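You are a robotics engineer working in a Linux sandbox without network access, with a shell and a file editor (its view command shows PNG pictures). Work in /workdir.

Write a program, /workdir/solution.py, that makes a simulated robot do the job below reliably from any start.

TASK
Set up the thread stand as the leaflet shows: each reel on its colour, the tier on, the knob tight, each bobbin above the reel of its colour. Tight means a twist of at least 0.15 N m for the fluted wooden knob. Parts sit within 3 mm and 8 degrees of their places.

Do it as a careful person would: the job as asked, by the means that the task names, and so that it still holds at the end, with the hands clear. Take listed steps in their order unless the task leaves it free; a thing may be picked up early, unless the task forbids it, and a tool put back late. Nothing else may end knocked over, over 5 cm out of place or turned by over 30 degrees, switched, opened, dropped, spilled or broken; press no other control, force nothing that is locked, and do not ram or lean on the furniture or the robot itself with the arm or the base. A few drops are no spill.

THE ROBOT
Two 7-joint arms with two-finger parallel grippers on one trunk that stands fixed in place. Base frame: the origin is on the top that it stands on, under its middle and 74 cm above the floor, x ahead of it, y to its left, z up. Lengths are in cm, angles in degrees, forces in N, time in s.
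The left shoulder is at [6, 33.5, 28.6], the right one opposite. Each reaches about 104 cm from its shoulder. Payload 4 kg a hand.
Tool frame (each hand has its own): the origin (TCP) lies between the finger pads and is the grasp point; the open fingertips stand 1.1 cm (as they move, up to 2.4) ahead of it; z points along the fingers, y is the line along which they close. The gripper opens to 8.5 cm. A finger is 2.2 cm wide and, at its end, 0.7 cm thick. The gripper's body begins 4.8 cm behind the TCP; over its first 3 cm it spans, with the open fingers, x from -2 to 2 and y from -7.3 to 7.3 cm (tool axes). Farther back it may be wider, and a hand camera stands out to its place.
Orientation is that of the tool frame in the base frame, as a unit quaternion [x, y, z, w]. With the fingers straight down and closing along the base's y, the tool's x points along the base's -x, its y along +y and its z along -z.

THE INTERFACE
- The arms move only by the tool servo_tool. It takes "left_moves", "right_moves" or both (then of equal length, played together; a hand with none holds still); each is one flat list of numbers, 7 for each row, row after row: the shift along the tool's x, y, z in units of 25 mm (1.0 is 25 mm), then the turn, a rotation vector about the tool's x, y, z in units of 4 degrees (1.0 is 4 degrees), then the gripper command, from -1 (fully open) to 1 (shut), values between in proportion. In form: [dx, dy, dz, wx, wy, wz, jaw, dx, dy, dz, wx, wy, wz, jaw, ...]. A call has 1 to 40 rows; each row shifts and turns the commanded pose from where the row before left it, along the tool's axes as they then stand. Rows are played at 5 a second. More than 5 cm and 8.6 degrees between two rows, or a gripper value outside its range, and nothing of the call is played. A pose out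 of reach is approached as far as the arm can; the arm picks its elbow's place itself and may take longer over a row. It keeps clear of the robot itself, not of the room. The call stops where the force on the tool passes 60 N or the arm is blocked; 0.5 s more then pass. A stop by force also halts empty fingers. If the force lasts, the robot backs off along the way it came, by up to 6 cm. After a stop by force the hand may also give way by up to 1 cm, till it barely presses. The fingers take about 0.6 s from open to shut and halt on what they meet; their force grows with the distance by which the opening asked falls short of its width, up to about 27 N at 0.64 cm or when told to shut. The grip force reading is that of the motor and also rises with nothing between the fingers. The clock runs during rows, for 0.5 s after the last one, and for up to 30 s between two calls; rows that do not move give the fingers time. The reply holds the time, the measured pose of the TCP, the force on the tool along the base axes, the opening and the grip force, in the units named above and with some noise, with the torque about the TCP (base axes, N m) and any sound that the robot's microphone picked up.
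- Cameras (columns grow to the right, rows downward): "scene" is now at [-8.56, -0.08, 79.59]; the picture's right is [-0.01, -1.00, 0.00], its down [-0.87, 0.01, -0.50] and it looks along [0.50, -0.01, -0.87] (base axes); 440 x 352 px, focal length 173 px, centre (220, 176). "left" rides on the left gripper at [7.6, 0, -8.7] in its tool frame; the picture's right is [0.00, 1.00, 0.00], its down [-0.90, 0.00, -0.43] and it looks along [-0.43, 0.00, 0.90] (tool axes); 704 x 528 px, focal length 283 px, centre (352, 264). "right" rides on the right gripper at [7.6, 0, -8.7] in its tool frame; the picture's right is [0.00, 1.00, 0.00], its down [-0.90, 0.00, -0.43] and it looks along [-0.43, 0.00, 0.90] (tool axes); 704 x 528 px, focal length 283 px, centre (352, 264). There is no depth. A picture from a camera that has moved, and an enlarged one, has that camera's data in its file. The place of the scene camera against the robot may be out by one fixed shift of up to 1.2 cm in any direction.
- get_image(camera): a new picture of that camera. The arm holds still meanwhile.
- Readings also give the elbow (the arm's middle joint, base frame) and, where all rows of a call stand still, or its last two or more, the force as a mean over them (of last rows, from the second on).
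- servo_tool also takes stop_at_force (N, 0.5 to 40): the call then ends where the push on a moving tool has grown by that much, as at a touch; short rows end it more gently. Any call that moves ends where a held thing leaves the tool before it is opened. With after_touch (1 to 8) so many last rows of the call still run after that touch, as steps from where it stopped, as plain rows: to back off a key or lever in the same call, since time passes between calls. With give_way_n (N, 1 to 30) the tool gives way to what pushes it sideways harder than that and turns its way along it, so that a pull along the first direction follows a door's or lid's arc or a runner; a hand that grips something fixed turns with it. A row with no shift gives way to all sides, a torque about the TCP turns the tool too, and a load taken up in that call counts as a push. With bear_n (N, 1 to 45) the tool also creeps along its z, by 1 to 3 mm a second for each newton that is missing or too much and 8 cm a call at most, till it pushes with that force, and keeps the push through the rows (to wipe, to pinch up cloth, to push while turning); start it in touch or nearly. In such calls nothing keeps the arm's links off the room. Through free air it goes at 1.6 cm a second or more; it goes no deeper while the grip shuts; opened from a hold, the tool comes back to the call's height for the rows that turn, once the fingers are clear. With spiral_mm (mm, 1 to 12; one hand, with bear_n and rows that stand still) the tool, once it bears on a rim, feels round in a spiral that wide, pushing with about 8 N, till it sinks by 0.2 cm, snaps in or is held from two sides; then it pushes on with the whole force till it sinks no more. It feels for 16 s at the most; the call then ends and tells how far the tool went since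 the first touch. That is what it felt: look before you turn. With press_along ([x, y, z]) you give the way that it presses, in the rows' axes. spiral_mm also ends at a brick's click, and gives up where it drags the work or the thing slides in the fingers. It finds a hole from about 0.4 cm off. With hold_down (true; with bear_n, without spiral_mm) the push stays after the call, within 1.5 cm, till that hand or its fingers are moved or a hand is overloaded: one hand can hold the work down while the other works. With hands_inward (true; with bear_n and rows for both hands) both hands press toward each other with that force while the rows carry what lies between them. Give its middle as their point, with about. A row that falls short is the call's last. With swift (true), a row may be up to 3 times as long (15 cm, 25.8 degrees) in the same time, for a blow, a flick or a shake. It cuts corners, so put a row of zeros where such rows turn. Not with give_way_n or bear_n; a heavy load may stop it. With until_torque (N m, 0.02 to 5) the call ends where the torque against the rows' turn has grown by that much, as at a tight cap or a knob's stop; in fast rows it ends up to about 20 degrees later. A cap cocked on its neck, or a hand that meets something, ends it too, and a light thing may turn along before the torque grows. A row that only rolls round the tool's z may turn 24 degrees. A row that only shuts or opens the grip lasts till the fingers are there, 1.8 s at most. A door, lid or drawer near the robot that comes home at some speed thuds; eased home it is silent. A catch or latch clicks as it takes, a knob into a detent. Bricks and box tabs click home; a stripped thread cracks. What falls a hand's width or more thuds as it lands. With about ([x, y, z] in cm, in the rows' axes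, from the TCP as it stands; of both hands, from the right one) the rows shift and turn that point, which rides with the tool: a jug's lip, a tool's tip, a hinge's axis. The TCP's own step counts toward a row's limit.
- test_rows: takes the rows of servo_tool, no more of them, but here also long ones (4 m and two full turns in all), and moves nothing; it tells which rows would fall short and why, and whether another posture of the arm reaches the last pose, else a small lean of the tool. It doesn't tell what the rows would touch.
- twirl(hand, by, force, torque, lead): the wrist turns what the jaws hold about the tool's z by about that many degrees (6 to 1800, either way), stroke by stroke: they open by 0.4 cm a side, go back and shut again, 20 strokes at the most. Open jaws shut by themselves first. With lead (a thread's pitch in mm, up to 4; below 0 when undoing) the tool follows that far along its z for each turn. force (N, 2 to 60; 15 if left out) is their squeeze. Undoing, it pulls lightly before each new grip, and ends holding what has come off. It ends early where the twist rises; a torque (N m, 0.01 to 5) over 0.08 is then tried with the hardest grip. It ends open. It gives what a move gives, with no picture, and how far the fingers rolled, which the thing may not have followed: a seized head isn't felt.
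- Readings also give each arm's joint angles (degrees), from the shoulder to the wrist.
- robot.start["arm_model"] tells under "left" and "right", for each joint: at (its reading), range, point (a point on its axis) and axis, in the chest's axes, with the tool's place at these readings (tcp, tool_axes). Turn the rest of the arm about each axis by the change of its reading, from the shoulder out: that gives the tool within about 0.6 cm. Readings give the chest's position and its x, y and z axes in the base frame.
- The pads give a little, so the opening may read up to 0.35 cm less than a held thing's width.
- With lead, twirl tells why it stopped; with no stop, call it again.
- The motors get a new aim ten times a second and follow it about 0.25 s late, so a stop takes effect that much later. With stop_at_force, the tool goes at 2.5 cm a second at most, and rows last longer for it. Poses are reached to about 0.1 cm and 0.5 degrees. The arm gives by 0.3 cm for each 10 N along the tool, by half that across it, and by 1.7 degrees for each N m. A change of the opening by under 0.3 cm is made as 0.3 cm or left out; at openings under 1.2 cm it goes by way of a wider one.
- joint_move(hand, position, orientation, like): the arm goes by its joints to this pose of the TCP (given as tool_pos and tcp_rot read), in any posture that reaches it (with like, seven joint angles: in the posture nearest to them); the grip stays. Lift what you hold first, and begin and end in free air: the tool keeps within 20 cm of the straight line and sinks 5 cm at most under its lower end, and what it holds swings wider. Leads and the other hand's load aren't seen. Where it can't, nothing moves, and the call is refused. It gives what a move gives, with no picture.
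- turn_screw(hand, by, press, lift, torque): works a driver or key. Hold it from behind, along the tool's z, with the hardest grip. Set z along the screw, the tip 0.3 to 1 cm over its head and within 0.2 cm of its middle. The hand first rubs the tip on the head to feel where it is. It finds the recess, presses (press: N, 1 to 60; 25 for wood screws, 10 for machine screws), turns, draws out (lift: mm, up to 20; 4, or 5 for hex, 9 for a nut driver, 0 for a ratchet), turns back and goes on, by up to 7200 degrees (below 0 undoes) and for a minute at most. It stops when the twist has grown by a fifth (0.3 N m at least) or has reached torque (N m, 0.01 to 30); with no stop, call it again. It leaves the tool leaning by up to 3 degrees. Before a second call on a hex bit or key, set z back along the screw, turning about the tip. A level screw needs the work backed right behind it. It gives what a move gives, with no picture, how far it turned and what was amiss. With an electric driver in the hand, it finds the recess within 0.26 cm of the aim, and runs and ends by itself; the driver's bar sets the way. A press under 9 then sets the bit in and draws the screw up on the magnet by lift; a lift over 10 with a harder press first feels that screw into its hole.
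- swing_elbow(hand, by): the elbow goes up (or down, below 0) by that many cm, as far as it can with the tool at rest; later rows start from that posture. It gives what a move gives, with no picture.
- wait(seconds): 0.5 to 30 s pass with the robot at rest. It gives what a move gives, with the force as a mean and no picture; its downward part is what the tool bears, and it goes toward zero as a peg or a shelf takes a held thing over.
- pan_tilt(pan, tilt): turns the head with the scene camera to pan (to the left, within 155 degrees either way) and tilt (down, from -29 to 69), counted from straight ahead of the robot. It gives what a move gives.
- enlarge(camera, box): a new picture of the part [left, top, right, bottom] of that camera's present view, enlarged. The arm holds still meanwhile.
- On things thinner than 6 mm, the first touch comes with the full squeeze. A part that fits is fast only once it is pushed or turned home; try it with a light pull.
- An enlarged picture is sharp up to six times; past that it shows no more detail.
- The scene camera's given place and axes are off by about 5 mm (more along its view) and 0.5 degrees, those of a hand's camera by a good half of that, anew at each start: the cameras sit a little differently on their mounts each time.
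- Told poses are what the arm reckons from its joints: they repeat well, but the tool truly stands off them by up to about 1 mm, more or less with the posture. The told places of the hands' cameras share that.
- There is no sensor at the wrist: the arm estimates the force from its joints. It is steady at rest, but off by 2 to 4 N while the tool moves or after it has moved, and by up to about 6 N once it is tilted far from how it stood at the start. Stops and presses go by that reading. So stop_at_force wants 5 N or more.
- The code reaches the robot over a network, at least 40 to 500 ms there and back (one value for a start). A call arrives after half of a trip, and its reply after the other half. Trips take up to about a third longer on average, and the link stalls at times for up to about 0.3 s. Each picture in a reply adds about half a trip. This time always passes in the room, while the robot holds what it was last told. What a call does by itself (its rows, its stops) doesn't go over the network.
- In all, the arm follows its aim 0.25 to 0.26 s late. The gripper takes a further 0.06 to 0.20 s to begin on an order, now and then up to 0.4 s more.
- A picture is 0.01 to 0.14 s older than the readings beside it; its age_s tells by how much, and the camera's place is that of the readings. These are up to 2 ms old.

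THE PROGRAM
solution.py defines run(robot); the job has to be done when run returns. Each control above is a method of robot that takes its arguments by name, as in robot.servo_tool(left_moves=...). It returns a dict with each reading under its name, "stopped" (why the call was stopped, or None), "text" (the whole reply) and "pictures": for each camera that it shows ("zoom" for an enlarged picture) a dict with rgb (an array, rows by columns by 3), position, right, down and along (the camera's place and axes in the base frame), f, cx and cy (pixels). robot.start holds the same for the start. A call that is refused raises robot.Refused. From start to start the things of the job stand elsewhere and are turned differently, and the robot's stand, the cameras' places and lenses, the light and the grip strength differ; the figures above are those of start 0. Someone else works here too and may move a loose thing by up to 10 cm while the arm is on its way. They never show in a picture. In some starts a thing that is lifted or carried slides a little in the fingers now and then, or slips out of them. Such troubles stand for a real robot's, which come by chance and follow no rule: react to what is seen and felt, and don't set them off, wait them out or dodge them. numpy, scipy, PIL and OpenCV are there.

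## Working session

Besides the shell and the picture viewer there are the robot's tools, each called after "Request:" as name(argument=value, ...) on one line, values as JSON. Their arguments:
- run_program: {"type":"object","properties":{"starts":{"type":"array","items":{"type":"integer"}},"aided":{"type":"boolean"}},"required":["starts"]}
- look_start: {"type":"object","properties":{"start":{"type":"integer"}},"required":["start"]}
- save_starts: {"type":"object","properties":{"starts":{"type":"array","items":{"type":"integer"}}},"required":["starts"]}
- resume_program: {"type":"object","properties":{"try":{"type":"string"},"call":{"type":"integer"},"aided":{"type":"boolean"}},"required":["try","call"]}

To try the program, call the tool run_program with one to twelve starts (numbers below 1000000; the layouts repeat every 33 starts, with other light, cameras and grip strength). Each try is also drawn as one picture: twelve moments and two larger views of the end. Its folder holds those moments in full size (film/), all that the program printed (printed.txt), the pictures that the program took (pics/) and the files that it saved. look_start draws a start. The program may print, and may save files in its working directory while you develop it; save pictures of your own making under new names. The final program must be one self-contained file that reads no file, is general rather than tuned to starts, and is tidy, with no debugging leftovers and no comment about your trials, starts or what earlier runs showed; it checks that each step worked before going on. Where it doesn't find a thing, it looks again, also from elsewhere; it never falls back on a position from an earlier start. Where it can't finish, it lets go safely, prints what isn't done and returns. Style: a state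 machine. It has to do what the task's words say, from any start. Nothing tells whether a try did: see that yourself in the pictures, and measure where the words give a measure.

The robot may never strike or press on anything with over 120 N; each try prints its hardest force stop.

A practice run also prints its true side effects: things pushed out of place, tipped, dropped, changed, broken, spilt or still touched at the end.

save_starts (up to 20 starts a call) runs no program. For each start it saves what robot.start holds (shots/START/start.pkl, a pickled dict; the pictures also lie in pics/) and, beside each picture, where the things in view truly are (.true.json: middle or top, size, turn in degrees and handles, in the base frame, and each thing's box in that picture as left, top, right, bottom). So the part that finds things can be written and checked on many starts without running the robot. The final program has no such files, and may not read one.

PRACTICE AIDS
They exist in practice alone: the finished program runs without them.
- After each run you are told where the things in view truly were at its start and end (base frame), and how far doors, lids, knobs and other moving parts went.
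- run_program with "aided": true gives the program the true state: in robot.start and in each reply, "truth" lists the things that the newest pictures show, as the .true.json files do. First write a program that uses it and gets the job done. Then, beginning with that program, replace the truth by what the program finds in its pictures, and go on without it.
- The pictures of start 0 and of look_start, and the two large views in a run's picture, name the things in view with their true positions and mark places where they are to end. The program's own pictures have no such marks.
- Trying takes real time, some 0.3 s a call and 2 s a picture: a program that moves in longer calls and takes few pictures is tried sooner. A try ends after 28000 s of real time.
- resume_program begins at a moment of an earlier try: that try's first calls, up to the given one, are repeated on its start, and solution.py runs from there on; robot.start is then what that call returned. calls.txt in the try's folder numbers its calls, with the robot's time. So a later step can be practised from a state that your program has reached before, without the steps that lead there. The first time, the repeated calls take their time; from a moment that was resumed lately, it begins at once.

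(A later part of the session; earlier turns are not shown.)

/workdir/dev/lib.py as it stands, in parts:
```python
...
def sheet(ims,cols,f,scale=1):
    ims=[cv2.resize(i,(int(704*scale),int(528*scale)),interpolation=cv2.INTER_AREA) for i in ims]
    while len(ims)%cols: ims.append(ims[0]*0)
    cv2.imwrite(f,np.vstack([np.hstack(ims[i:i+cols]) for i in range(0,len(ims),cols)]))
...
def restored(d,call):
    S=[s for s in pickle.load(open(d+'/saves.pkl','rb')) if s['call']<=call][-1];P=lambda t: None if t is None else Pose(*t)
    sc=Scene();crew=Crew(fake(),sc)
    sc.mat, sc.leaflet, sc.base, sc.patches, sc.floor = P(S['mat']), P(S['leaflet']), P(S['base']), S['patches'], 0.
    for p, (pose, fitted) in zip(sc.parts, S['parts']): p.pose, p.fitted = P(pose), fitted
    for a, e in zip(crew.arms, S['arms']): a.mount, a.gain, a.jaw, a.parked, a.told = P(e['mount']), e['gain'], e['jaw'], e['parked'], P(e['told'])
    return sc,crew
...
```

```bash
cd /workdir && grep -v "joints allow" runs/016_start16/log.txt | cut -c1-230
```

```text
#280 TIGHTEN knob
   stand 0.82 [49.25  9.02  0.98] -0.2
knob (0.8074132523481268, 85) [0.  0.  0.7]
  free (0.8281568098618862, 86) [-0.13 -0.04  0.54] 1.0601841912464585 True
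   #285 twirl: fingers rolled: 970.0 / strokes: 6 | F [1.1, 1.2, -0.5]
   #286 twirl: fingers rolled: 710.0 / strokes: 5 | F [-1.4, -0.7, 1.0]
   #287 twirl: fingers rolled: 477.0 / strokes: 5 / stopped: the twist at the wrist rose to the torque asked for | F [-1.7, 0.8, -0.5]
   stand 0.78 [49.25  9.04  0.99] -0.2
knob (0.8341747070901148, 90) [0.   0.   0.15]
  free (0.846823261777479, 91) [-0.15 -0.01 -0.08] 1.1717011294413044 True
open [0.09 0.05 0.2 ] [0.1 0.2 1. ]
shut [-0.1   0.21  0.3 ] [-1.1  3.9  3. ] 3.24
0 [0.03, 0.1, 0.29] [-0.1  3.2  1.7] 10.44 10.30 3.24
1 [0.19, 0.13, 0.33] [2.7 0.8 1.4] 9.40 9.40 3.24
2 [0.06, 0.06, 0.31] [2.9 0.3 1.1] 8.60 8.55 3.24
3 [0.01, -0.05, 0.4] [ 0.  -0.3  0.7] 7.45 7.55 3.24
4 [0.09, 0.03, 0.48] [ 0.  -0.5  0.6] 6.54 6.54 3.24
open [0.2  0.09 0.26] [ 0.2 -0.5  0.3]
   stand 0.80 [49.28  8.98  0.99] -1.1
knob (0.8057243377017169, 87) [0.   0.   0.15]
  free (0.8488162736899321, 86) [-0.15 -0.   -0.08] 1.3010153846382848 True
#307 APPROACH green bobbin
   grip 0.36 left [13. -0.  0.] [ 0.   -0.    2.35] open 3.25 part [62.37 16.61  1.68] lean 0 az -90
   grip 0.37 left [13. -0.  0.] [ 0.   -0.    2.35] open 3.25 part [62.29 16.59  1.68] lean 0 az -90
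#309 GRASP green bobbin
   width 2.08
#313 CARRY green bobbin
   held 0.76 [0.04 0.02 2.26] [ 0.05 -0.01 -1.  ] w 2.08
#315 FIT green bobbin
   held 0.78 [0.03 0.04 2.28] [ 0.06 -0.01 -1.  ] w 2.08
   stand 0.84 [49.29  8.97  1.  ] -1.1
   insert True off [ 0.03 -0.01 -0.07] [-1.3  3.2  0.8]
#322 VERIFY green bobbin
   stand 0.74 [49.29  8.98  0.98] -1.0
   seated 0.83 green [0.07 0.01 0.  ]
#323 APPROACH yellow bobbin
   grip 5.67 left [-1. 25.  0.] [-0.21  0.    2.19] open 3.25 part [37.07 11.28  1.02] lean 90 az 179
   grip 5.71 left [-2. 25.  0.] [-0.21 -0.    2.19] open 3.25 part [37.   11.39  1.02] lean 90 az 178
   cpu 6.8
#325 GRASP yellow bobbin
   width 2.08
#329 CARRY yellow bobbin
   held 0.83 [-0.15  0.03  2.15] [-0.91  0.   -0.42] w 2.08
   staging 3.00 (array([43.78, 22.49,  3.76]), array([ 13., -38.,   0.]))
#331 SET_DOWN yellow bobbin
   held 0.85 [-0.27  0.05  2.15] [-0.91  0.   -0.42] w 2.08
#336 APPROACH yellow bobbin
   grip 0.53 left [13. -0.  0.] [ 0.   -0.    2.35] open 3.25 part [42.34 22.05  1.68] lean 0 az 0
   grip 0.42 left [13. -0.  0.] [ 0.   -0.    2.35] open 3.25 part [42.69 22.17  1.68] lean 0 az -90
#338 GRASP yellow bobbin
   width 2.08
#342 CARRY yellow bobbin
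   held 0.81 [-0.06  0.03  2.4 ] [ 0.05 -0.01 -1.  ] w 2.08
#344 FIT yellow bobbin
   held 0.78 [-0.35  0.09  2.65] [ 0.04 -0.03 -1.  ] w 2.08
   stand 0.77 [49.3   8.94  1.02] -1.2
   insert False off [ 0.07 -0.06  0.98] [55.3  2.5  2. ]
#354 FIT yellow bobbin
   held 0.78 [-0.34  0.06  2.62] [ 0.1  -0.04 -0.99] w 2.04
   stand 0.78 [49.27  8.93  1.  ] -1.2
   insert True off [-0.18 -0.09 -0.49] [55.1  5.8  2.2]
#363 VERIFY yellow bobbin
   stand 0.78 [49.3   8.96  1.1 ] -1.1
   seated 0.89 yellow [-0.    0.06  0.  ]
#364 APPROACH orange bobbin
   grip 5.92 left [-7. 40.  0.] [-0.21  0.    1.96] open 3.25 part [67.48 18.73  1.02] lean 90 az -7
   grip 5.75 left [-7. 40.  0.] [-0.21  0.    1.96] open 3.25 part [67.43 18.78  1.02] lean 90 az 173
#366 GRASP orange bobbin
   width 2.08
#370 CARRY orange bobbin
   held 0.77 [-0.11 -0.01  1.9 ] [-0.78  0.01 -0.63] w 2.08
   staging 2.49 (array([62.62, 14.76,  3.81]), array([ 56., -22.,   0.]))
#372 SET_DOWN orange bobbin
   held 0.79 [-0.22  0.05  1.83] [-0.78  0.01 -0.63] w 2.08
#377 APPROACH orange bobbin
   grip 0.46 left [56. -0.  0.] [ 0.   -0.    2.35] open 3.25 part [62.16 13.9   1.68] lean 0 az 0
   grip 1.47 left [ 57. -25.   0.] [-0.01  0.    2.35] open 3.25 part [62.31 14.16  2.08] lean 27 az 57
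#379 APPROACH orange bobbin
   grip 0.70 left [ 57. -25.   0.] [-0.01  0.    2.35] open 3.25 part [62.31 14.16  2.08] lean 27 az 57
   grip 1.25 left [56. -0.  0.] [ 0.   -0.    2.35] open 3.25 part [62.31 14.16  1.68] lean 0 az -90
#381 APPROACH orange bobbin
   grip 0.47 left [56. -0.  0.] [ 0.   -0.    2.35] open 3.25 part [62.31 14.16  1.68] lean 0 az -90
   grip 1.52 left [ 57. -25.   0.] [-0.01  0.    2.35] open 3.25 part [62.33 14.17  2.09] lean 28 az 57
#383 APPROACH orange bobbin
   grip 0.74 left [ 57. -25.   0.] [-0.01  0.    2.35] open 3.25 part [62.33 14.17  2.09] lean 28 az 57
   grip 1.24 left [56. -0.  0.] [ 0.   -0.    2.35] open 3.25 part [62.32 14.17  1.68] lean 0 az -90
#385 APPROACH orange bobbin
   grip 0.47 left [56. -0.  0.] [ 0.   -0.    2.35] open 3.25 part [62.32 14.17  1.68] lean 0 az -90
   grip 1.52 left [ 57. -25.   0.] [-0.01 -0.    2.35] open 3.25 part [62.33 14.15  2.09] lean 28 az 57
#387 APPROACH orange bobbin
   grip 0.74 left [ 57. -25.   0.] [-0.01 -0.    2.35] open 3.25 part [62.33 14.15  2.09] lean 28 az 57
   grip 1.24 left [56. -0.  0.] [ 0.   -0.    2.35] open 3.25 part [62.33 14.14  1.68] lean 0 az -90
#389 APPROACH orange bobbin
   grip 0.47 left [56. -0.  0.] [ 0.   -0.    2.35] open 3.25 part [62.33 14.14  1.68] lean 0 az -90
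   grip 1.51 left [ 57. -25.   0.] [-0.01  0.    2.35] open 3.25 part [62.34 14.17  2.09] lean 28 az 57
#391 APPROACH orange bobbin
   grip 0.74 left [ 57. -25.   0.] [-0.01  0.    2.35] open 3.25 part [62.34 14.17  2.09] lean 28 az 57
   grip 1.24 left [56. -0.  0.] [ 0.   -0.    2.35] open 3.25 part [62.29 14.13  1.68] lean 0 az -90
#393 APPROACH orange bobbin
   grip 0.47 left [56. -0.  0.] [ 0.   -0.    2.35] open 3.25 part [62.29 14.13  1.68] lean 0 az -90
   grip 1.50 left [ 57. -25.   0.] [-0.01  0.    2.35] open 3.25 part [62.32 14.18  2.09] lean 28 az 57
#395 APPROACH orange bobbin
   grip 0.73 left [ 57. -25.   0.] [-0.01  0.    2.35] open 3.25 part [62.32 14.18  2.09] lean 28 az 57
   grip 1.25 left [56. -0.  0.] [ 0.   -0.    2.35] open 3.25 part [62.35 14.16  1.68] lean 0 az -90
#397 APPROACH orange bobbin
   grip 0.47 left [56. -0.  0.] [ 0.   -0.    2.35] open 3.25 part [62.35 14.16  1.68] lean 0 az -90
   grip 1.49 left [ 58. -25.   0.] [-0.01  0.    2.35] open 3.25 part [62.32 14.17  2.08] lean 27 az 58
#399 APPROACH orange bobbin
   grip 0.72 left [ 58. -25.   0.] [-0.01  0.    2.35] open 3.25 part [62.32 14.17  2.08] lean 27 az 58
   grip 1.25 left [56. -0.  0.] [ 0.   -0.    2.35] open 3.25 part [62.32 14.16  1.68] lean 0 az -90
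#401 APPROACH orange bobbin
   grip 0.47 left [56. -0.  0.] [ 0.   -0.    2.35] open 3.25 part [62.32 14.16  1.68] lean 0 az -90
   grip 1.49 left [ 57. -25.   0.] [-0.01 -0.    2.35] open 3.25 part [62.35 14.16  2.08] lean 27 az 57
#403 APPROACH orange bobbin
   grip 0.72 left [ 57. -25.   0.] [-0.01 -0.    2.35] open 3.25 part [62.35 14.16  2.08] lean 27 az 57
   grip 1.24 left [56. -0.  0.] [ 0.   -0.    2.35] open 3.25 part [62.35 14.15  1.68] lean 0 az -90
#405 APPROACH orange bobbin
   grip 0.47 left [56. -0.  0.] [ 0.   -0.    2.35] open 3.25 part [62.35 14.15  1.68] lean 0 az -90
   grip 1.49 left [ 58. -25.   0.] [-0.01  0.    2.35] open 3.25 part [62.31 14.17  2.08] lean 27 az 58
#407 APPROACH orange bobbin
   grip 0.71 left [ 58. -25.   0.] [-0.01  0.    2.35] open 3.25 part [62.31 14.17  2.08] lean 27 az 58
   grip 1.25 left [56. -0.  0.] [ 0.   -0.    2.35] open 3.25 part [62.35 14.16  1.68] lean 0 az -90
#409 APPROACH orange bobbin
   grip 0.47 left [56. -0.  0.] [ 0.   -0.    2.35] open 3.25 part [62.35 14.16  1.68] lean 0 az -90
   grip 1.51 left [ 58. -25.   0.] [-0.01  0.    2.35] open 3.25 part [62.33 14.16  2.09] lean 28 az 58
#411 APPROACH orange bobbin
   grip 0.73 left [ 58. -25.   0.] [-0.01  0.    2.35] open 3.25 part [62.33 14.16  2.09] lean 28 az 58
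   grip 1.24 left [56. -0.  0.] [ 0.   -0.    2.35] open 3.25 part [62.33 14.17  1.68] lean 0 az -90
#413 APPROACH orange bobbin
   grip 0.47 left [56. -0.  0.] [ 0.   -0.    2.35] open 3.25 part [62.33 14.17  1.68] lean 0 az -90
   grip 1.51 left [ 58. -25.   0.] [-0.01  0.    2.35] open 3.25 part [62.31 14.16  2.09] lean 28 az 58
#415 APPROACH orange bobbin
   grip 0.73 left [ 58. -25.   0.] [-0.01  0.    2.35] open 3.25 part [62.31 14.16  2.09] lean 28 az 58
   grip 1.25 left [56. -0.  0.] [ 0.   -0.    2.35] open 3.25 part [62.32 14.16  1.68] lean 0 az -90
#417 APPROACH orange bobbin
   grip 0.47 left [56. -0.  0.] [ 0.   -0.    2.35] open 3.25 part [62.32 14.16  1.68] lean 0 az -90
   grip 1.50 left [ 58. -25.   0.] [-0.01 -0.    2.35] open 3.25 part [62.33 14.15  2.08] lean 27 az 58
#419 APPROACH orange bobbin
   grip 0.72 left [ 58. -25.   0.] [-0.01 -0.    2.35] open 3.25 part [62.33 14.15  2.08] lean 27 az 58
   grip 1.25 left [56. -0.  0.] [ 0.   -0.    2.35] open 3.25 part [62.32 14.14  1.68] lean 0 az -90
#421 APPROACH orange bobbin
   grip 0.47 left [56. -0.  0.] [ 0.   -0.    2.35] open 3.25 part [62.32 14.14  1.68] lean 0 az -90
   grip 1.49 left [ 56. -25.   0.] [-0.01  0.    2.35] open 3.25 part [62.34 14.17  2.08] lean 27 az 56
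#423 APPROACH orange bobbin
   grip 0.72 left [ 56. -25.   0.] [-0.01  0.    2.35] open 3.25 part [62.34 14.17  2.08] lean 27 az 56
   grip 1.24 left [56. -0.  0.] [ 0.   -0.    2.35] open 3.25 part [62.32 14.13  1.68] lean 0 az -90
#425 APPROACH orange bobbin
   grip 0.47 left [56. -0.  0.] [ 0.   -0.    2.35] open 3.25 part [62.32 14.13  1.68] lean 0 az -90
   grip 1.49 left [ 58. -25.   0.] [-0.01 -0.    2.35] open 3.25 part [62.34 14.18  2.08] lean 27 az 58
#427 APPROACH orange bobbin
   grip 0.72 left [ 58. -25.   0.] [-0.01 -0.    2.35] open 3.25 part [62.34 14.18  2.08] lean 27 az 58
   grip 1.24 left [56. -0.  0.] [ 0.   -0.    2.35] open 3.25 part [62.32 14.14  1.68] lean 0 az -90
#429 APPROACH orange bobbin
   grip 0.47 left [56. -0.  0.] [ 0.   -0.    2.35] open 3.25 part [62.32 14.14  1.68] lean 0 az -90
   grip 1.50 left [ 57. -25.   0.] [-0.01 -0.    2.35] open 3.25 part [62.36 14.13  2.09] lean 28 az 57
#431 APPROACH orange bobbin
   grip 0.73 left [ 57. -25.   0.] [-0.01 -0.    2.35] open 3.25 part [62.36 14.13  2.09] lean 28 az 57
   grip 1.25 left [56. -0.  0.] [ 0.   -0.    2.35] open 3.25 part [62.31 14.17  1.68] lean 0 az -90
#433 APPROACH orange bobbin
   grip 0.47 left [56. -0.  0.] [ 0.   -0.    2.35] open 3.25 part [62.31 14.17  1.68] lean 0 az -90
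   grip 1.50 left [ 58. -25.   0.] [-0.01 -0.    2.35] open 3.25 part [62.36 14.16  2.09] lean 27 az 58
#435 APPROACH orange bobbin
   grip 0.73 left [ 58. -25.   0.] [-0.01 -0.    2.35] open 3.25 part [62.36 14.16  2.09] lean 27 az 58
   grip 1.24 left [56. -0.  0.] [ 0.   -0.    2.35] open 3.25 part [62.32 14.14  1.68] lean 0 az -90
#437 APPROACH orange bobbin
   grip 0.47 left [56. -0.  0.] [ 0.   -0.    2.35] open 3.25 part [62.32 14.14  1.68] lean 0 az -90
   grip 1.49 left [ 57. -25.   0.] [-0.01  0.    2.35] open 3.25 part [62.35 14.17  2.08] lean 27 az 57
#439 APPROACH orange bobbin
   grip 0.72 left [ 57. -25.   0.] [-0.01  0.    2.35] open 3.25 part [62.35 14.17  2.08] lean 27 az 57
   grip 1.24 left [56. -0.  0.] [ 0.   -0.    2.35] open 3.25 part [62.32 14.16  1.68] lean 0 az -90
#441 APPROACH orange bobbin
   grip 0.47 left [56. -0.  0.] [ 0.   -0.    2.35] open 3.25 part [62.32 14.16  1.68] lean 0 az -90
   grip 1.49 left [ 57. -25.   0.] [-0.01  0.    2.35] open 3.25 part [62.35 14.17  2.08] lean 27 az 57
#443 APPROACH orange bobbin
   grip 0.72 left [ 57. -25.   0.] [-0.01  0.    2.35] open 3.25 part [62.35 14.17  2.08] lean 27 az 57
   grip 1.25 left [56. -0.  0.] [ 0.   -0.    2.35] open 3.25 part [62.3  14.13  1.68] lean 0 az -90
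#445 APPROACH orange bobbin
   grip 0.47 left [56. -0.  0.] [ 0.   -0.    2.35] open 3.25 part [62.3  14.13  1.68] lean 0 az -90
   grip 1.49 left [ 57. -25.   0.] [-0.01 -0.    2.35] open 3.25 part [62.33 14.16  2.08] lean 27 az 57
#447 APPROACH orange bobbin
   grip 0.71 left [ 57. -25.   0.] [-0.01 -0.    2.35] open 3.25 part [62.33 14.16  2.08] lean 27 az 57
   grip 1.24 left [56. -0.  0.] [ 0.   -0.    2.35] open 3.25 part [62.32 14.17  1.68] lean 0 az -90
#449 APPROACH orange bobbin
   grip 0.47 left [56. -0.  0.] [ 0.   -0.    2.35] open 3.25 part [62.32 14.17  1.68] lean 0 az -90
   grip 1.50 left [ 57. -25.   0.] [-0.01 -0.    2.35] open 3.25 part [62.34 14.18  2.09] lean 28 az 57
#451 APPROACH orange bobbin
   grip 0.73 left [ 57. -25.   0.] [-0.01 -0.    2.35] open 3.25 part [62.34 14.18  2.09] lean 28 az 57
   grip 1.24 left [56. -0.  0.] [ 0.   -0.    2.35] open 3.25 part [62.31 14.15  1.68] lean 0 az -90
#453 APPROACH orange bobbin
   grip 0.47 left [56. -0.  0.] [ 0.   -0.    2.35] open 3.25 part [62.31 14.15  1.68] lean 0 az -90
   grip 1.49 left [ 57. -25.   0.] [-0.01  0.    2.35] open 3.25 part [62.33 14.19  2.08] lean 27 az 57
#455 APPROACH orange bobbin
   grip 0.71 left [ 57. -25.   0.] [-0.01  0.    2.35] open 3.25 part [62.33 14.19  2.08] lean 27 az 57
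   grip 1.24 left [56. -0.  0.] [ 0.   -0.    2.35] open 3.25 part [62.32 14.17  1.68] lean 0 az -90
#457 APPROACH orange bobbin
   grip 0.47 left [56. -0.  0.] [ 0.   -0.    2.35] open 3.25 part [62.32 14.17  1.68] lean 0 az -90
   grip 1.50 left [ 57. -25.   0.] [-0.01  0.    2.35] open 3.25 part [62.35 14.2   2.09] lean 28 az 57
#459 APPROACH orange bobbin
   grip 0.73 left [ 57. -25.   0.] [-0.01  0.    2.35] open 3.25 part [62.35 14.2   2.09] lean 28 az 57
   grip 1.24 left [56. -0.  0.] [ 0.   -0.    2.35] open 3.25 part [62.3  14.19  1.68] lean 0 az -90
#461 APPROACH orange bobbin
   grip 0.47 left [56. -0.  0.] [ 0.   -0.    2.35] open 3.25 part [62.3  14.19  1.68] lean 0 az -90
   grip 1.51 left [ 58. -25.   0.] [-0.01  0.    2.35] open 3.25 part [62.33 14.19  2.09] lean 28 az 58
#463 APPROACH orange bobbin
   grip 0.73 left [ 58. -25.   0.] [-0.01  0.    2.35] open 3.25 part [62.33 14.19  2.09] lean 28 az 58
   grip 1.25 left [56. -0.  0.] [ 0.   -0.    2.35] open 3.25 part [62.32 14.12  1.68] lean 0 az -90
#465 APPROACH orange bobbin
   grip 0.47 left [56. -0.  0.] [ 0.   -0.    2.35] open 3.25 part [62.32 14.12  1.68] lean 0 az -90
   grip 1.48 left [ 57. -25.   0.] [-0.01 -0.    2.35] open 3.25 part [62.32 14.22  2.08] lean 27 az 57
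#467 APPROACH orange bobbin
   grip 0.71 left [ 57. -25.   0.] [-0.01 -0.    2.35] open 3.25 part [62.32 14.22  2.08] lean 27 az 57
   grip 1.24 left [56. -0.  0.] [ 0.   -0.    2.35] open 3.25 part [62.33 14.17  1.68] lean 0 az -90
#469 APPROACH orange bobbin
   grip 0.47 left [56. -0.  0.] [ 0.   -0.    2.35] open 3.25 part [62.33 14.17  1.68] lean 0 az -90
   grip 1.50 left [ 56. -25.   0.] [-0.01 -0.    2.35] open 3.25 part [62.29 14.19  2.09] lean 28 az 56
#471 APPROACH orange bobbin
   grip 0.73 left [ 56. -25.   0.] [-0.01 -0.    2.35] open 3.25 part [62.29 14.19  2.09] lean 28 az 56
   grip 1.24 left [56. -0.  0.] [ 0.   -0.    2.35] open 3.25 part [62.31 14.17  1.68] lean 0 az -90
#473 APPROACH orange bobbin
   grip 0.47 left [56. -0.  0.] [ 0.   -0.    2.35] open 3.25 part [62.31 14.17  1.68] lean 0 az -90
   grip 1.51 left [ 57. -25.   0.] [-0.01 -0.    2.35] open 3.25 part [62.32 14.18  2.09] lean 28 az 57
#475 APPROACH orange bobbin
   grip 0.74 left [ 57. -25.   0.] [-0.01 -0.    2.35] open 3.25 part [62.32 14.18  2.09] lean 28 az 57
   grip 1.24 left [56. -0.  0.] [ 0.   -0.    2.35] open 3.25 part [62.3  14.13  1.68] lean 0 az -90
#477 APPROACH orange bobbin
   grip 0.47 left [56. -0.  0.] [ 0.   -0.    2.35] open 3.25 part [62.3  14.13  1.68] lean 0 az -90
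   grip 0.39 left [56. -0.  0.] [ 0.   -0.    2.35] open 3.25 part [62.34 14.19  1.68] lean 0 az -90
#479 GRASP orange bobbin
   width 2.08
#483 CARRY orange bobbin
   held 0.78 [-0.05  0.05  2.3 ] [ 0. -0. -1.] w 2.08
#485 FIT orange bobbin
   held 0.85 [-0.01  0.07  2.32] [ 0.05 -0.01 -1.  ] w 2.08
   stand 0.89 [49.3   8.97  1.05] -1.3
   insert True off [ 0.01 -0.07 -0.11] [21.2  3.   0.4]
#492 VERIFY orange bobbin
   stand 0.85 [49.32  8.99  1.12] -1.2
   seated 0.89 orange [ 0.1 -0.   0. ]
#493 APPROACH red bobbin
   grip 1.16 left [ 95. -31.   0.] [-0.02 -0.    2.35] open 3.25 part [50.08 40.98  1.07] lean 36 az 95
   grip 1.43 left [ 93. -31.   0.] [-0.04  0.    2.35] open 3.25 part [50.02 40.94  1.1 ] lean 40 az 93
#495 GRASP red bobbin
   width 2.08
#499 CARRY red bobbin
   held 0.76 [-0.17  0.01  2.46] [ 0.14  0.01 -0.99] w 2.08
#501 FIT red bobbin
   held 0.80 [ 0.08 -0.    2.28] [ 0.15  0.02 -0.99] w 2.08
   stand 0.82 [49.32  9.    1.07] -1.2
   insert True off [-0.01 -0.01 -0.12] [-23.5   8.6  -1. ]
#508 VERIFY red bobbin
   stand 0.00 [49.34  9.    1.1 ] -1.3
   seated 0.90 red [ 0.06 -0.03  0.  ]
#509 APPROACH black bobbin
   grip 0.44 left [-30.  -0.   0.] [-0.   -0.    2.35] open 3.25 part [64.64 33.72  1.68] lean 0 az -90
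   grip 1.72 left [-27. -12.   0.] [-0.07 -0.    2.34] open 3.25 part [64.6  33.71  2.08] lean 27 az -27
#511 GRASP black bobbin
   width 2.0
#515 CARRY black bobbin
   held 0.78 [-0.07  0.02  2.88] [-0.14  0.   -0.99] w 2.0
#517 FIT black bobbin
   held 0.77 [-0.41 -0.01  3.33] [-0.1 -0.  -1. ] w 2.0
   stand 0.77 [49.26  9.02  0.95] -1.5
   insert False off [-0.01  0.01  0.88] [-23.8  -5.5   0.1]
#524 FIT black bobbin
   held 0.71 [-0.08  0.02  2.92] [-0.14  0.01 -0.99] w 2.0
   stand 0.80 [49.3   9.01  0.95] -1.4
   insert True off [-0.06  0.05 -0.1 ] [-24.   -8.2  -0.4]
#534 VERIFY black bobbin
   stand 0.83 [49.21  9.05  0.8 ] -0.9
   seated 0.79 black [0.   0.02 0.  ]
#535 APPROACH pink bobbin
   grip 0.52 left [-29.  -0.   0.] [-0.   -0.    2.35] open 3.25 part [58.3  20.59  1.68] lean 0 az -90
   grip 0.52 left [-29.  -0.   0.] [-0.   -0.    2.35] open 3.25 part [58.3  20.6   1.68] lean 0 az -90
#537 GRASP pink bobbin
   width 2.08
#541 CARRY pink bobbin
   held 0.65 [-0.12 -0.01  2.42] [ 0.03  0.   -1.  ] w 2.08
#543 FIT pink bobbin
   held 0.73 [-0.21  0.04  2.4 ] [ 0.03 -0.01 -1.  ] w 2.08
   stand 0.80 [49.29  8.93  0.99] -1.1
   insert True off [-0.01 -0.07 -0.1 ] [55.2  1.7  0.5]
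#550 VERIFY pink bobbin
   stand 0.77 [49.33  8.98  1.06] -0.9
   seated 0.82 pink [0.01 0.07 0.  ]
#551 APPROACH purple bobbin
   grip 0.64 left [60. -0.  0.] [ 0.   -0.    2.35] open 3.25 part [63.88 -0.12  1.68] lean 0 az -90
   grip 0.64 left [60. -0.  0.] [ 0.   -0.    2.35] open 3.25 part [63.8  -0.19  1.68] lean 0 az -90
#553 GRASP purple bobbin
   width 2.08
#557 CARRY purple bobbin
   held 0.75 [-0.14  0.05  2.4 ] [ 0.08 -0.01 -1.  ] w 2.08
#559 FIT purple bobbin
   held 0.78 [-0.46  0.06  2.84] [ 0.15  0.01 -0.99] w 2.08
   stand 0.80 [49.31  8.96  1.  ] -1.1
   insert True off [-0.38 -0.01 -0.75] [10.3  8.4 -0.7]
#568 VERIFY purple bobbin
   stand 0.76 [49.28  8.97  0.96] -1.2
   seated 0.87 purple [0.03 0.06 0.  ]
#569 APPROACH blue bobbin
   grip 1.14 left [55. -0.  0.] [ 0.   -0.    2.35] open 3.25 part [59.13 43.03  0.58] lean 0 az -90
   grip 1.76 left [ 54. -12.   0.] [-0.06  0.    2.34] open 3.25 part [59.05 43.02  0.98] lean 27 az 54
#571 GRASP blue bobbin
   width 2.04
#575 CARRY blue bobbin
   held 0.71 [0.28 0.01 2.46] [ 0.36  0.01 -0.93] w 2.04
#577 FIT blue bobbin
   held 0.74 [0.48 0.02 2.29] [ 0.35  0.   -0.94] w 2.04
   stand 0.79 [49.32  8.98  0.99] -1.2
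#580 CARRY blue bobbin
   held 0.72 [0.65 0.01 2.  ] [ 0.43 -0.01 -0.9 ] w 2.04
   staging 1.18 (array([59.28, 36.31,  4.06]), array([ 3., -0.,  0.]))
#582 SET_DOWN blue bobbin
   held 0.69 [0.63 0.05 1.96] [ 0.47 -0.   -0.88] w 1.96
   !! Trouble: the blue bobbin met something on its way down
#585 RECOVER blue bobbin
#586 CARRY blue bobbin
   held 0.71 [0.33 0.05 2.29] [ 0.38 -0.03 -0.93] w 1.96
   staging 0.81 (array([59.3 , 36.36,  4.15]), array([3., 7., 0.]))
#588 SET_DOWN blue bobbin
   held 0.71 [0.48 0.01 2.07] [ 0.44 -0.02 -0.9 ] w 1.96
#590 CARRY blue bobbin
   held 0.71 [0.31 0.03 2.34] [ 0.38 -0.03 -0.93] w 1.96
#592 FIT blue bobbin
   held 0.69 [0.35 0.03 2.37] [ 0.38 -0.03 -0.93] w 1.96
   stand 0.80 [49.31  8.97  0.98] -1.2
   insert False off [-0.04  0.02  1.35] [-2.4 22.2  1.8]
#600 FIT blue bobbin
   held 0.70 [0.35 0.05 2.35] [ 0.38 -0.03 -0.93] w 1.96
   stand 0.80 [49.32  8.99  0.99] -1.2
   insert False off [-1.1  -0.3   1.31] [-3.4 22.2  1.8]
#609 FIT blue bobbin
   held 0.71 [0.43 0.08 2.45] [ 0.38 -0.03 -0.93] w 1.96
   stand 0.77 [48.19  8.25  0.98] -9.6
   insert False off [-0.09  0.03  2.13] [-4.  22.1  1.8]
#619 FIT blue bobbin
   !! Trouble: the blue bobbin has slipped out of the fingers
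#619 RECOVER blue bobbin
#620 SEARCH blue bobbin
#622 APPROACH blue bobbin
   grip 12.30 right [ 93. -12.   0.] [-0.78  0.05  2.1 ] open 2.96 part [45.49 10.17 10.3 ] lean 90 az -57
   grip 12.81 right [138. -12.   0.] [ 0.6  -0.03  1.81] open 3.47 part [45.55 10.07 10.3 ] lean 90 az -57
   cpu 12.3
#625 APPROACH blue bobbin
   grip 9.31 right [-42.  -0.   0.] [-0.7  -0.    2.09] open 3.47 part [45.55 10.07 10.3 ] lean 90 az -57
   cpu 7.4
#627 SEARCH blue bobbin
#629 APPROACH blue bobbin
   grip 10.37 right [-42.  12.   0.] [-0.61  0.03  2.11] open 3.48 part [45.61 10.02 10.3 ] lean 90 az -58
   grip 10.32 right [-42.  12.   0.] [-0.6   0.03  2.11] open 3.48 part [45.55  9.99 10.3 ] lean 90 az 123
   cpu 10.9
#631 GRASP blue bobbin
   width 2.0
#635 CARRY blue bobbin
   held 0.73 [-1.    0.04  2.7 ] [-0.98 -0.04 -0.19] w 2.0
   staging 5.17 (array([53.11, -7.96,  3.67]), array([-44., -45.,   0.]))
#637 SET_DOWN blue bobbin
   held 0.74 [-1.19 -0.    2.78] [-0.98 -0.04 -0.18] w 2.0
#642 APPROACH blue bobbin
   grip 1.22 right [-44.  -0.   0.] [ 0.   -0.    2.35] open 3.25 part [51.04 -6.01  1.68] lean 0 az 0
   grip 1.75 right [-51. -12.   0.] [-0.05  0.    2.35] open 3.25 part [51.99 -6.87  2.03] lean 23 az -51
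#644 GRASP blue bobbin
   width 2.04
#648 CARRY blue bobbin
   held 0.73 [-0.53 -0.01  2.05] [ 0.99  0.02 -0.12] w 2.04
   staging 4.05 (array([58.7 , -5.07,  3.79]), array([135.,  52.,   0.]))
#650 SET_DOWN blue bobbin
   held 0.72 [0.1  0.04 2.52] [ 0.15 -0.01  0.99] w 2.04
#652 CARRY blue bobbin
   held 0.72 [0.12 0.05 2.51] [ 0.15 -0.01  0.99] w 2.04
#654 FIT blue bobbin
   held 0.67 [-0.22  0.04  2.81] [0.17 0.01 0.99] w 2.04
   stand 0.75 [48.26  8.2   1.06] -9.8
   insert False off [-0.    0.06  1.12] [147.7  -9.5   0.4]
#662 FIT blue bobbin
   held 0.71 [-0.27  0.06  2.82] [0.15 0.01 0.99] w 2.04
   stand 0.79 [48.25  8.25  1.13] -9.3
   insert True off [ 0.15 -0.15 -0.4 ] [147.8  -8.6   0.8]
#672 VERIFY blue bobbin
   stand 0.85 [48.28  8.2   1.04] -9.8
   seated 0.82 blue [-0.06  0.    0.  ]
#673 CHECK 
```

```bash
cd /workdir && cat > /tmp/a.py <<'EOF'
exec(open('/workdir/dev/lib.py').read())
d='runs/016_start16'
fs=sorted(glob.glob(d+'/pics/*.png'),key=lambda f:int(os.path.basename(f).split('_')[0]))
calls=[l.split() for l in open(d+'/calls.txt')]
pc=[int(c[0]) for c in calls if c[-1] in('enlarge','get_image')]
print(len(fs),len(pc),fs[:3],fs[-1],calls[-1], pc[-3:])
EOF
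python /tmp/a.py; sed -n 276,330p runs/016_start16/calls.txt | tr '\n' ';'
```

```text
153 251 ['runs/016_start16/pics/317_zoom.png', 'runs/016_start16/pics/319_left.png', 'runs/016_start16/pics/320_right.png'] runs/016_start16/pics/729_zoom.png ['674', '1329.7', 's', 'servo_tool'] [664, 665, 673]
276 454.6 s servo_tool;277 454.7 s enlarge;278 456.4 s servo_tool;279 456.5 s get_image;280 456.6 s get_image;281 458.1 s servo_tool;282 458.2 s enlarge;283 459.4 s servo_tool;284 461.2 s servo_tool;285 527.0 s twirl;286 587.2 s twirl;287 640.5 s twirl;288 641.8 s servo_tool;289 646.0 s servo_tool;290 646.1 s enlarge;291 647.3 s servo_tool;292 649.5 s servo_tool;293 650.9 s servo_tool;294 652.1 s servo_tool;295 653.1 s servo_tool;296 654.4 s servo_tool;297 655.4 s servo_tool;298 656.6 s servo_tool;299 657.7 s servo_tool;300 658.9 s servo_tool;301 659.9 s servo_tool;302 661.1 s servo_tool;303 662.1 s servo_tool;304 663.4 s servo_tool;305 664.5 s servo_tool;306 666.2 s servo_tool;307 666.3 s enlarge;308 668.9 s servo_tool;309 669.0 s enlarge;310 670.8 s servo_tool;311 674.2 s servo_tool;312 675.7 s servo_tool;313 676.7 s servo_tool;314 676.8 s enlarge;315 680.6 s servo_tool;316 680.7 s enlarge;317 681.0 s get_image;318 681.1 s enlarge;319 682.1 s servo_tool;320 683.5 s servo_tool;321 684.8 s servo_tool;322 686.6 s servo_tool;323 686.7 s enlarge;324 693.3 s servo_tool;325 693.4 s enlarge;326 696.4 s servo_tool;327 699.8 s servo_tool;328 701.2 s servo_tool;329 702.2 s servo_tool;330 702.3 s enlarge;
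```

```bash
cd /workdir && cat >> dev/lib.py <<'EOF'
def bycall(d):
    fs=sorted(glob.glob(d+'/pics/*.png'),key=lambda f:int(os.path.basename(f).split('_')[0]))
    pc=[int(c[0]) for c in map(str.split,open(d+'/calls.txt')) if c[-1] in('enlarge','get_image')]
    return dict(zip(pc[::-1],fs[::-1]))
EOF
cat > /tmp/a.py <<'EOF'
exec(open('/workdir/dev/lib.py').read())
B=bycall('runs/016_start16')
ims=[cv2.imread(B[c]) for c in (314,316,345,518,560,593)]
sheet(ims,3,'v/a.png',.8)
EOF
python /tmp/a.py
```

```text
(no output)
```

View /workdir/v/a.png

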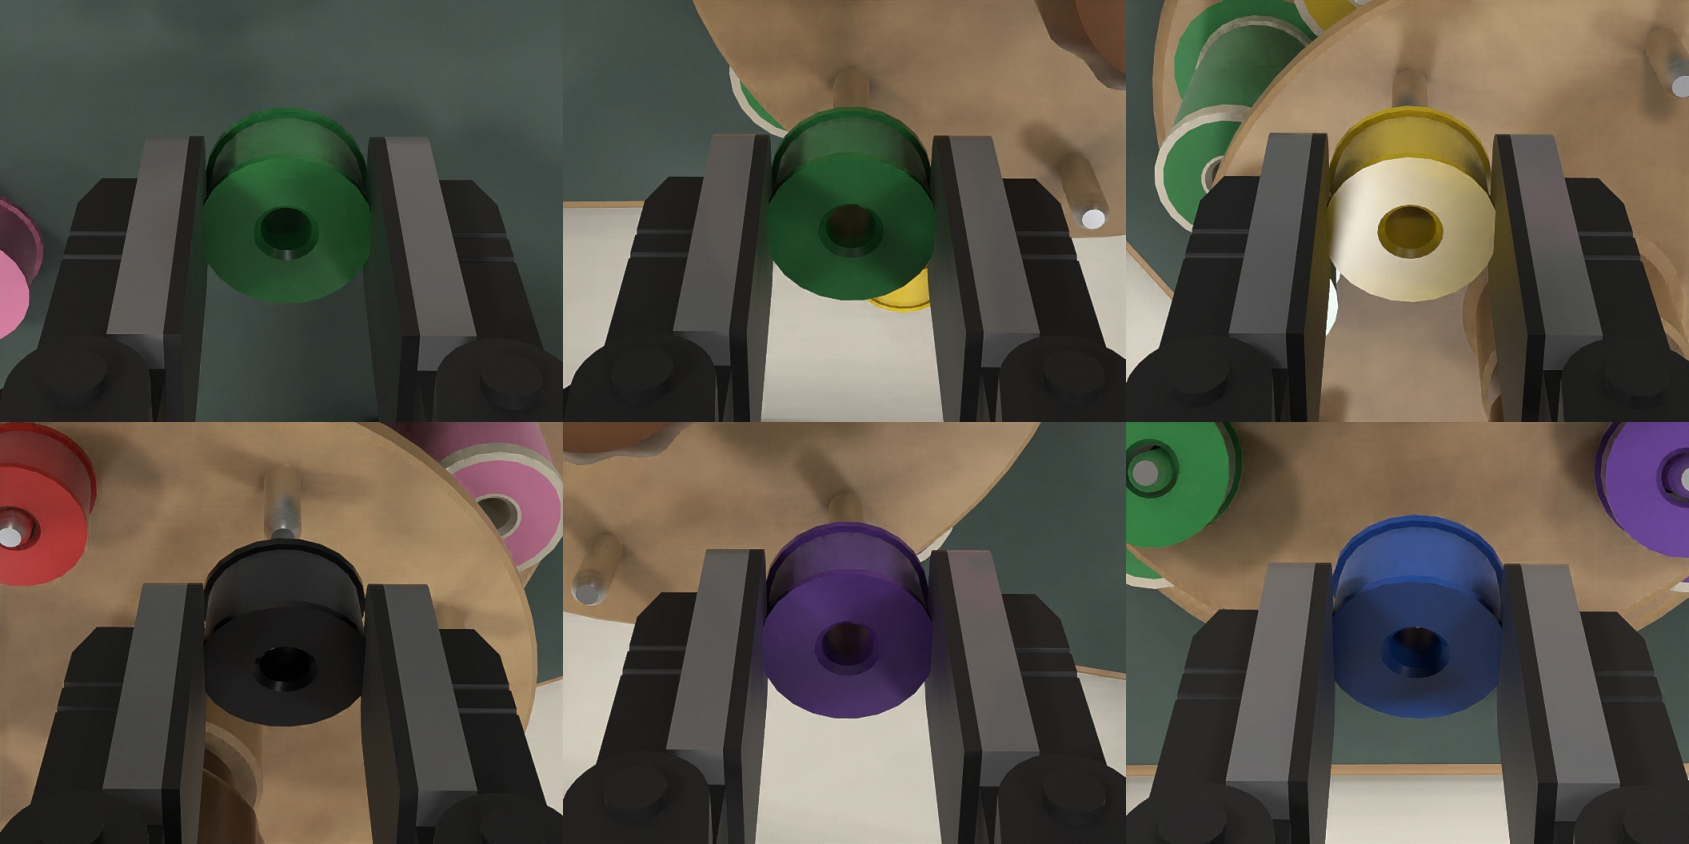

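```bash
cd /workdir && cat > /tmp/a.py <<'EOF'
exec(open('/workdir/dev/lib.py').read())
d='runs/016_start16';B=bycall(d)
sc,crew=restored(d,307);arm=crew.arms[0]
print(arm.mount.p,Rotation.from_matrix(arm.mount.R).as_rotvec(degrees=True))
ims=[]
for c in (314,345,560,593):
    im=cv2.imread(B[c])[100:400,200:520]
    im=(255*(im/255.)**.6).astype(np.uint8)
    ims.append(cv2.resize(im,None,fx=2.4,fy=2.4,interpolation=cv2.INTER_CUBIC))
cv2.imwrite('v/a.png',np.vstack([np.hstack(ims[:2]),np.hstack(ims[2:])]))
EOF
python /tmp/a.py
```

```text
[-0.228  0.036 -0.161] [-0.086 -0.121 -0.264]
```

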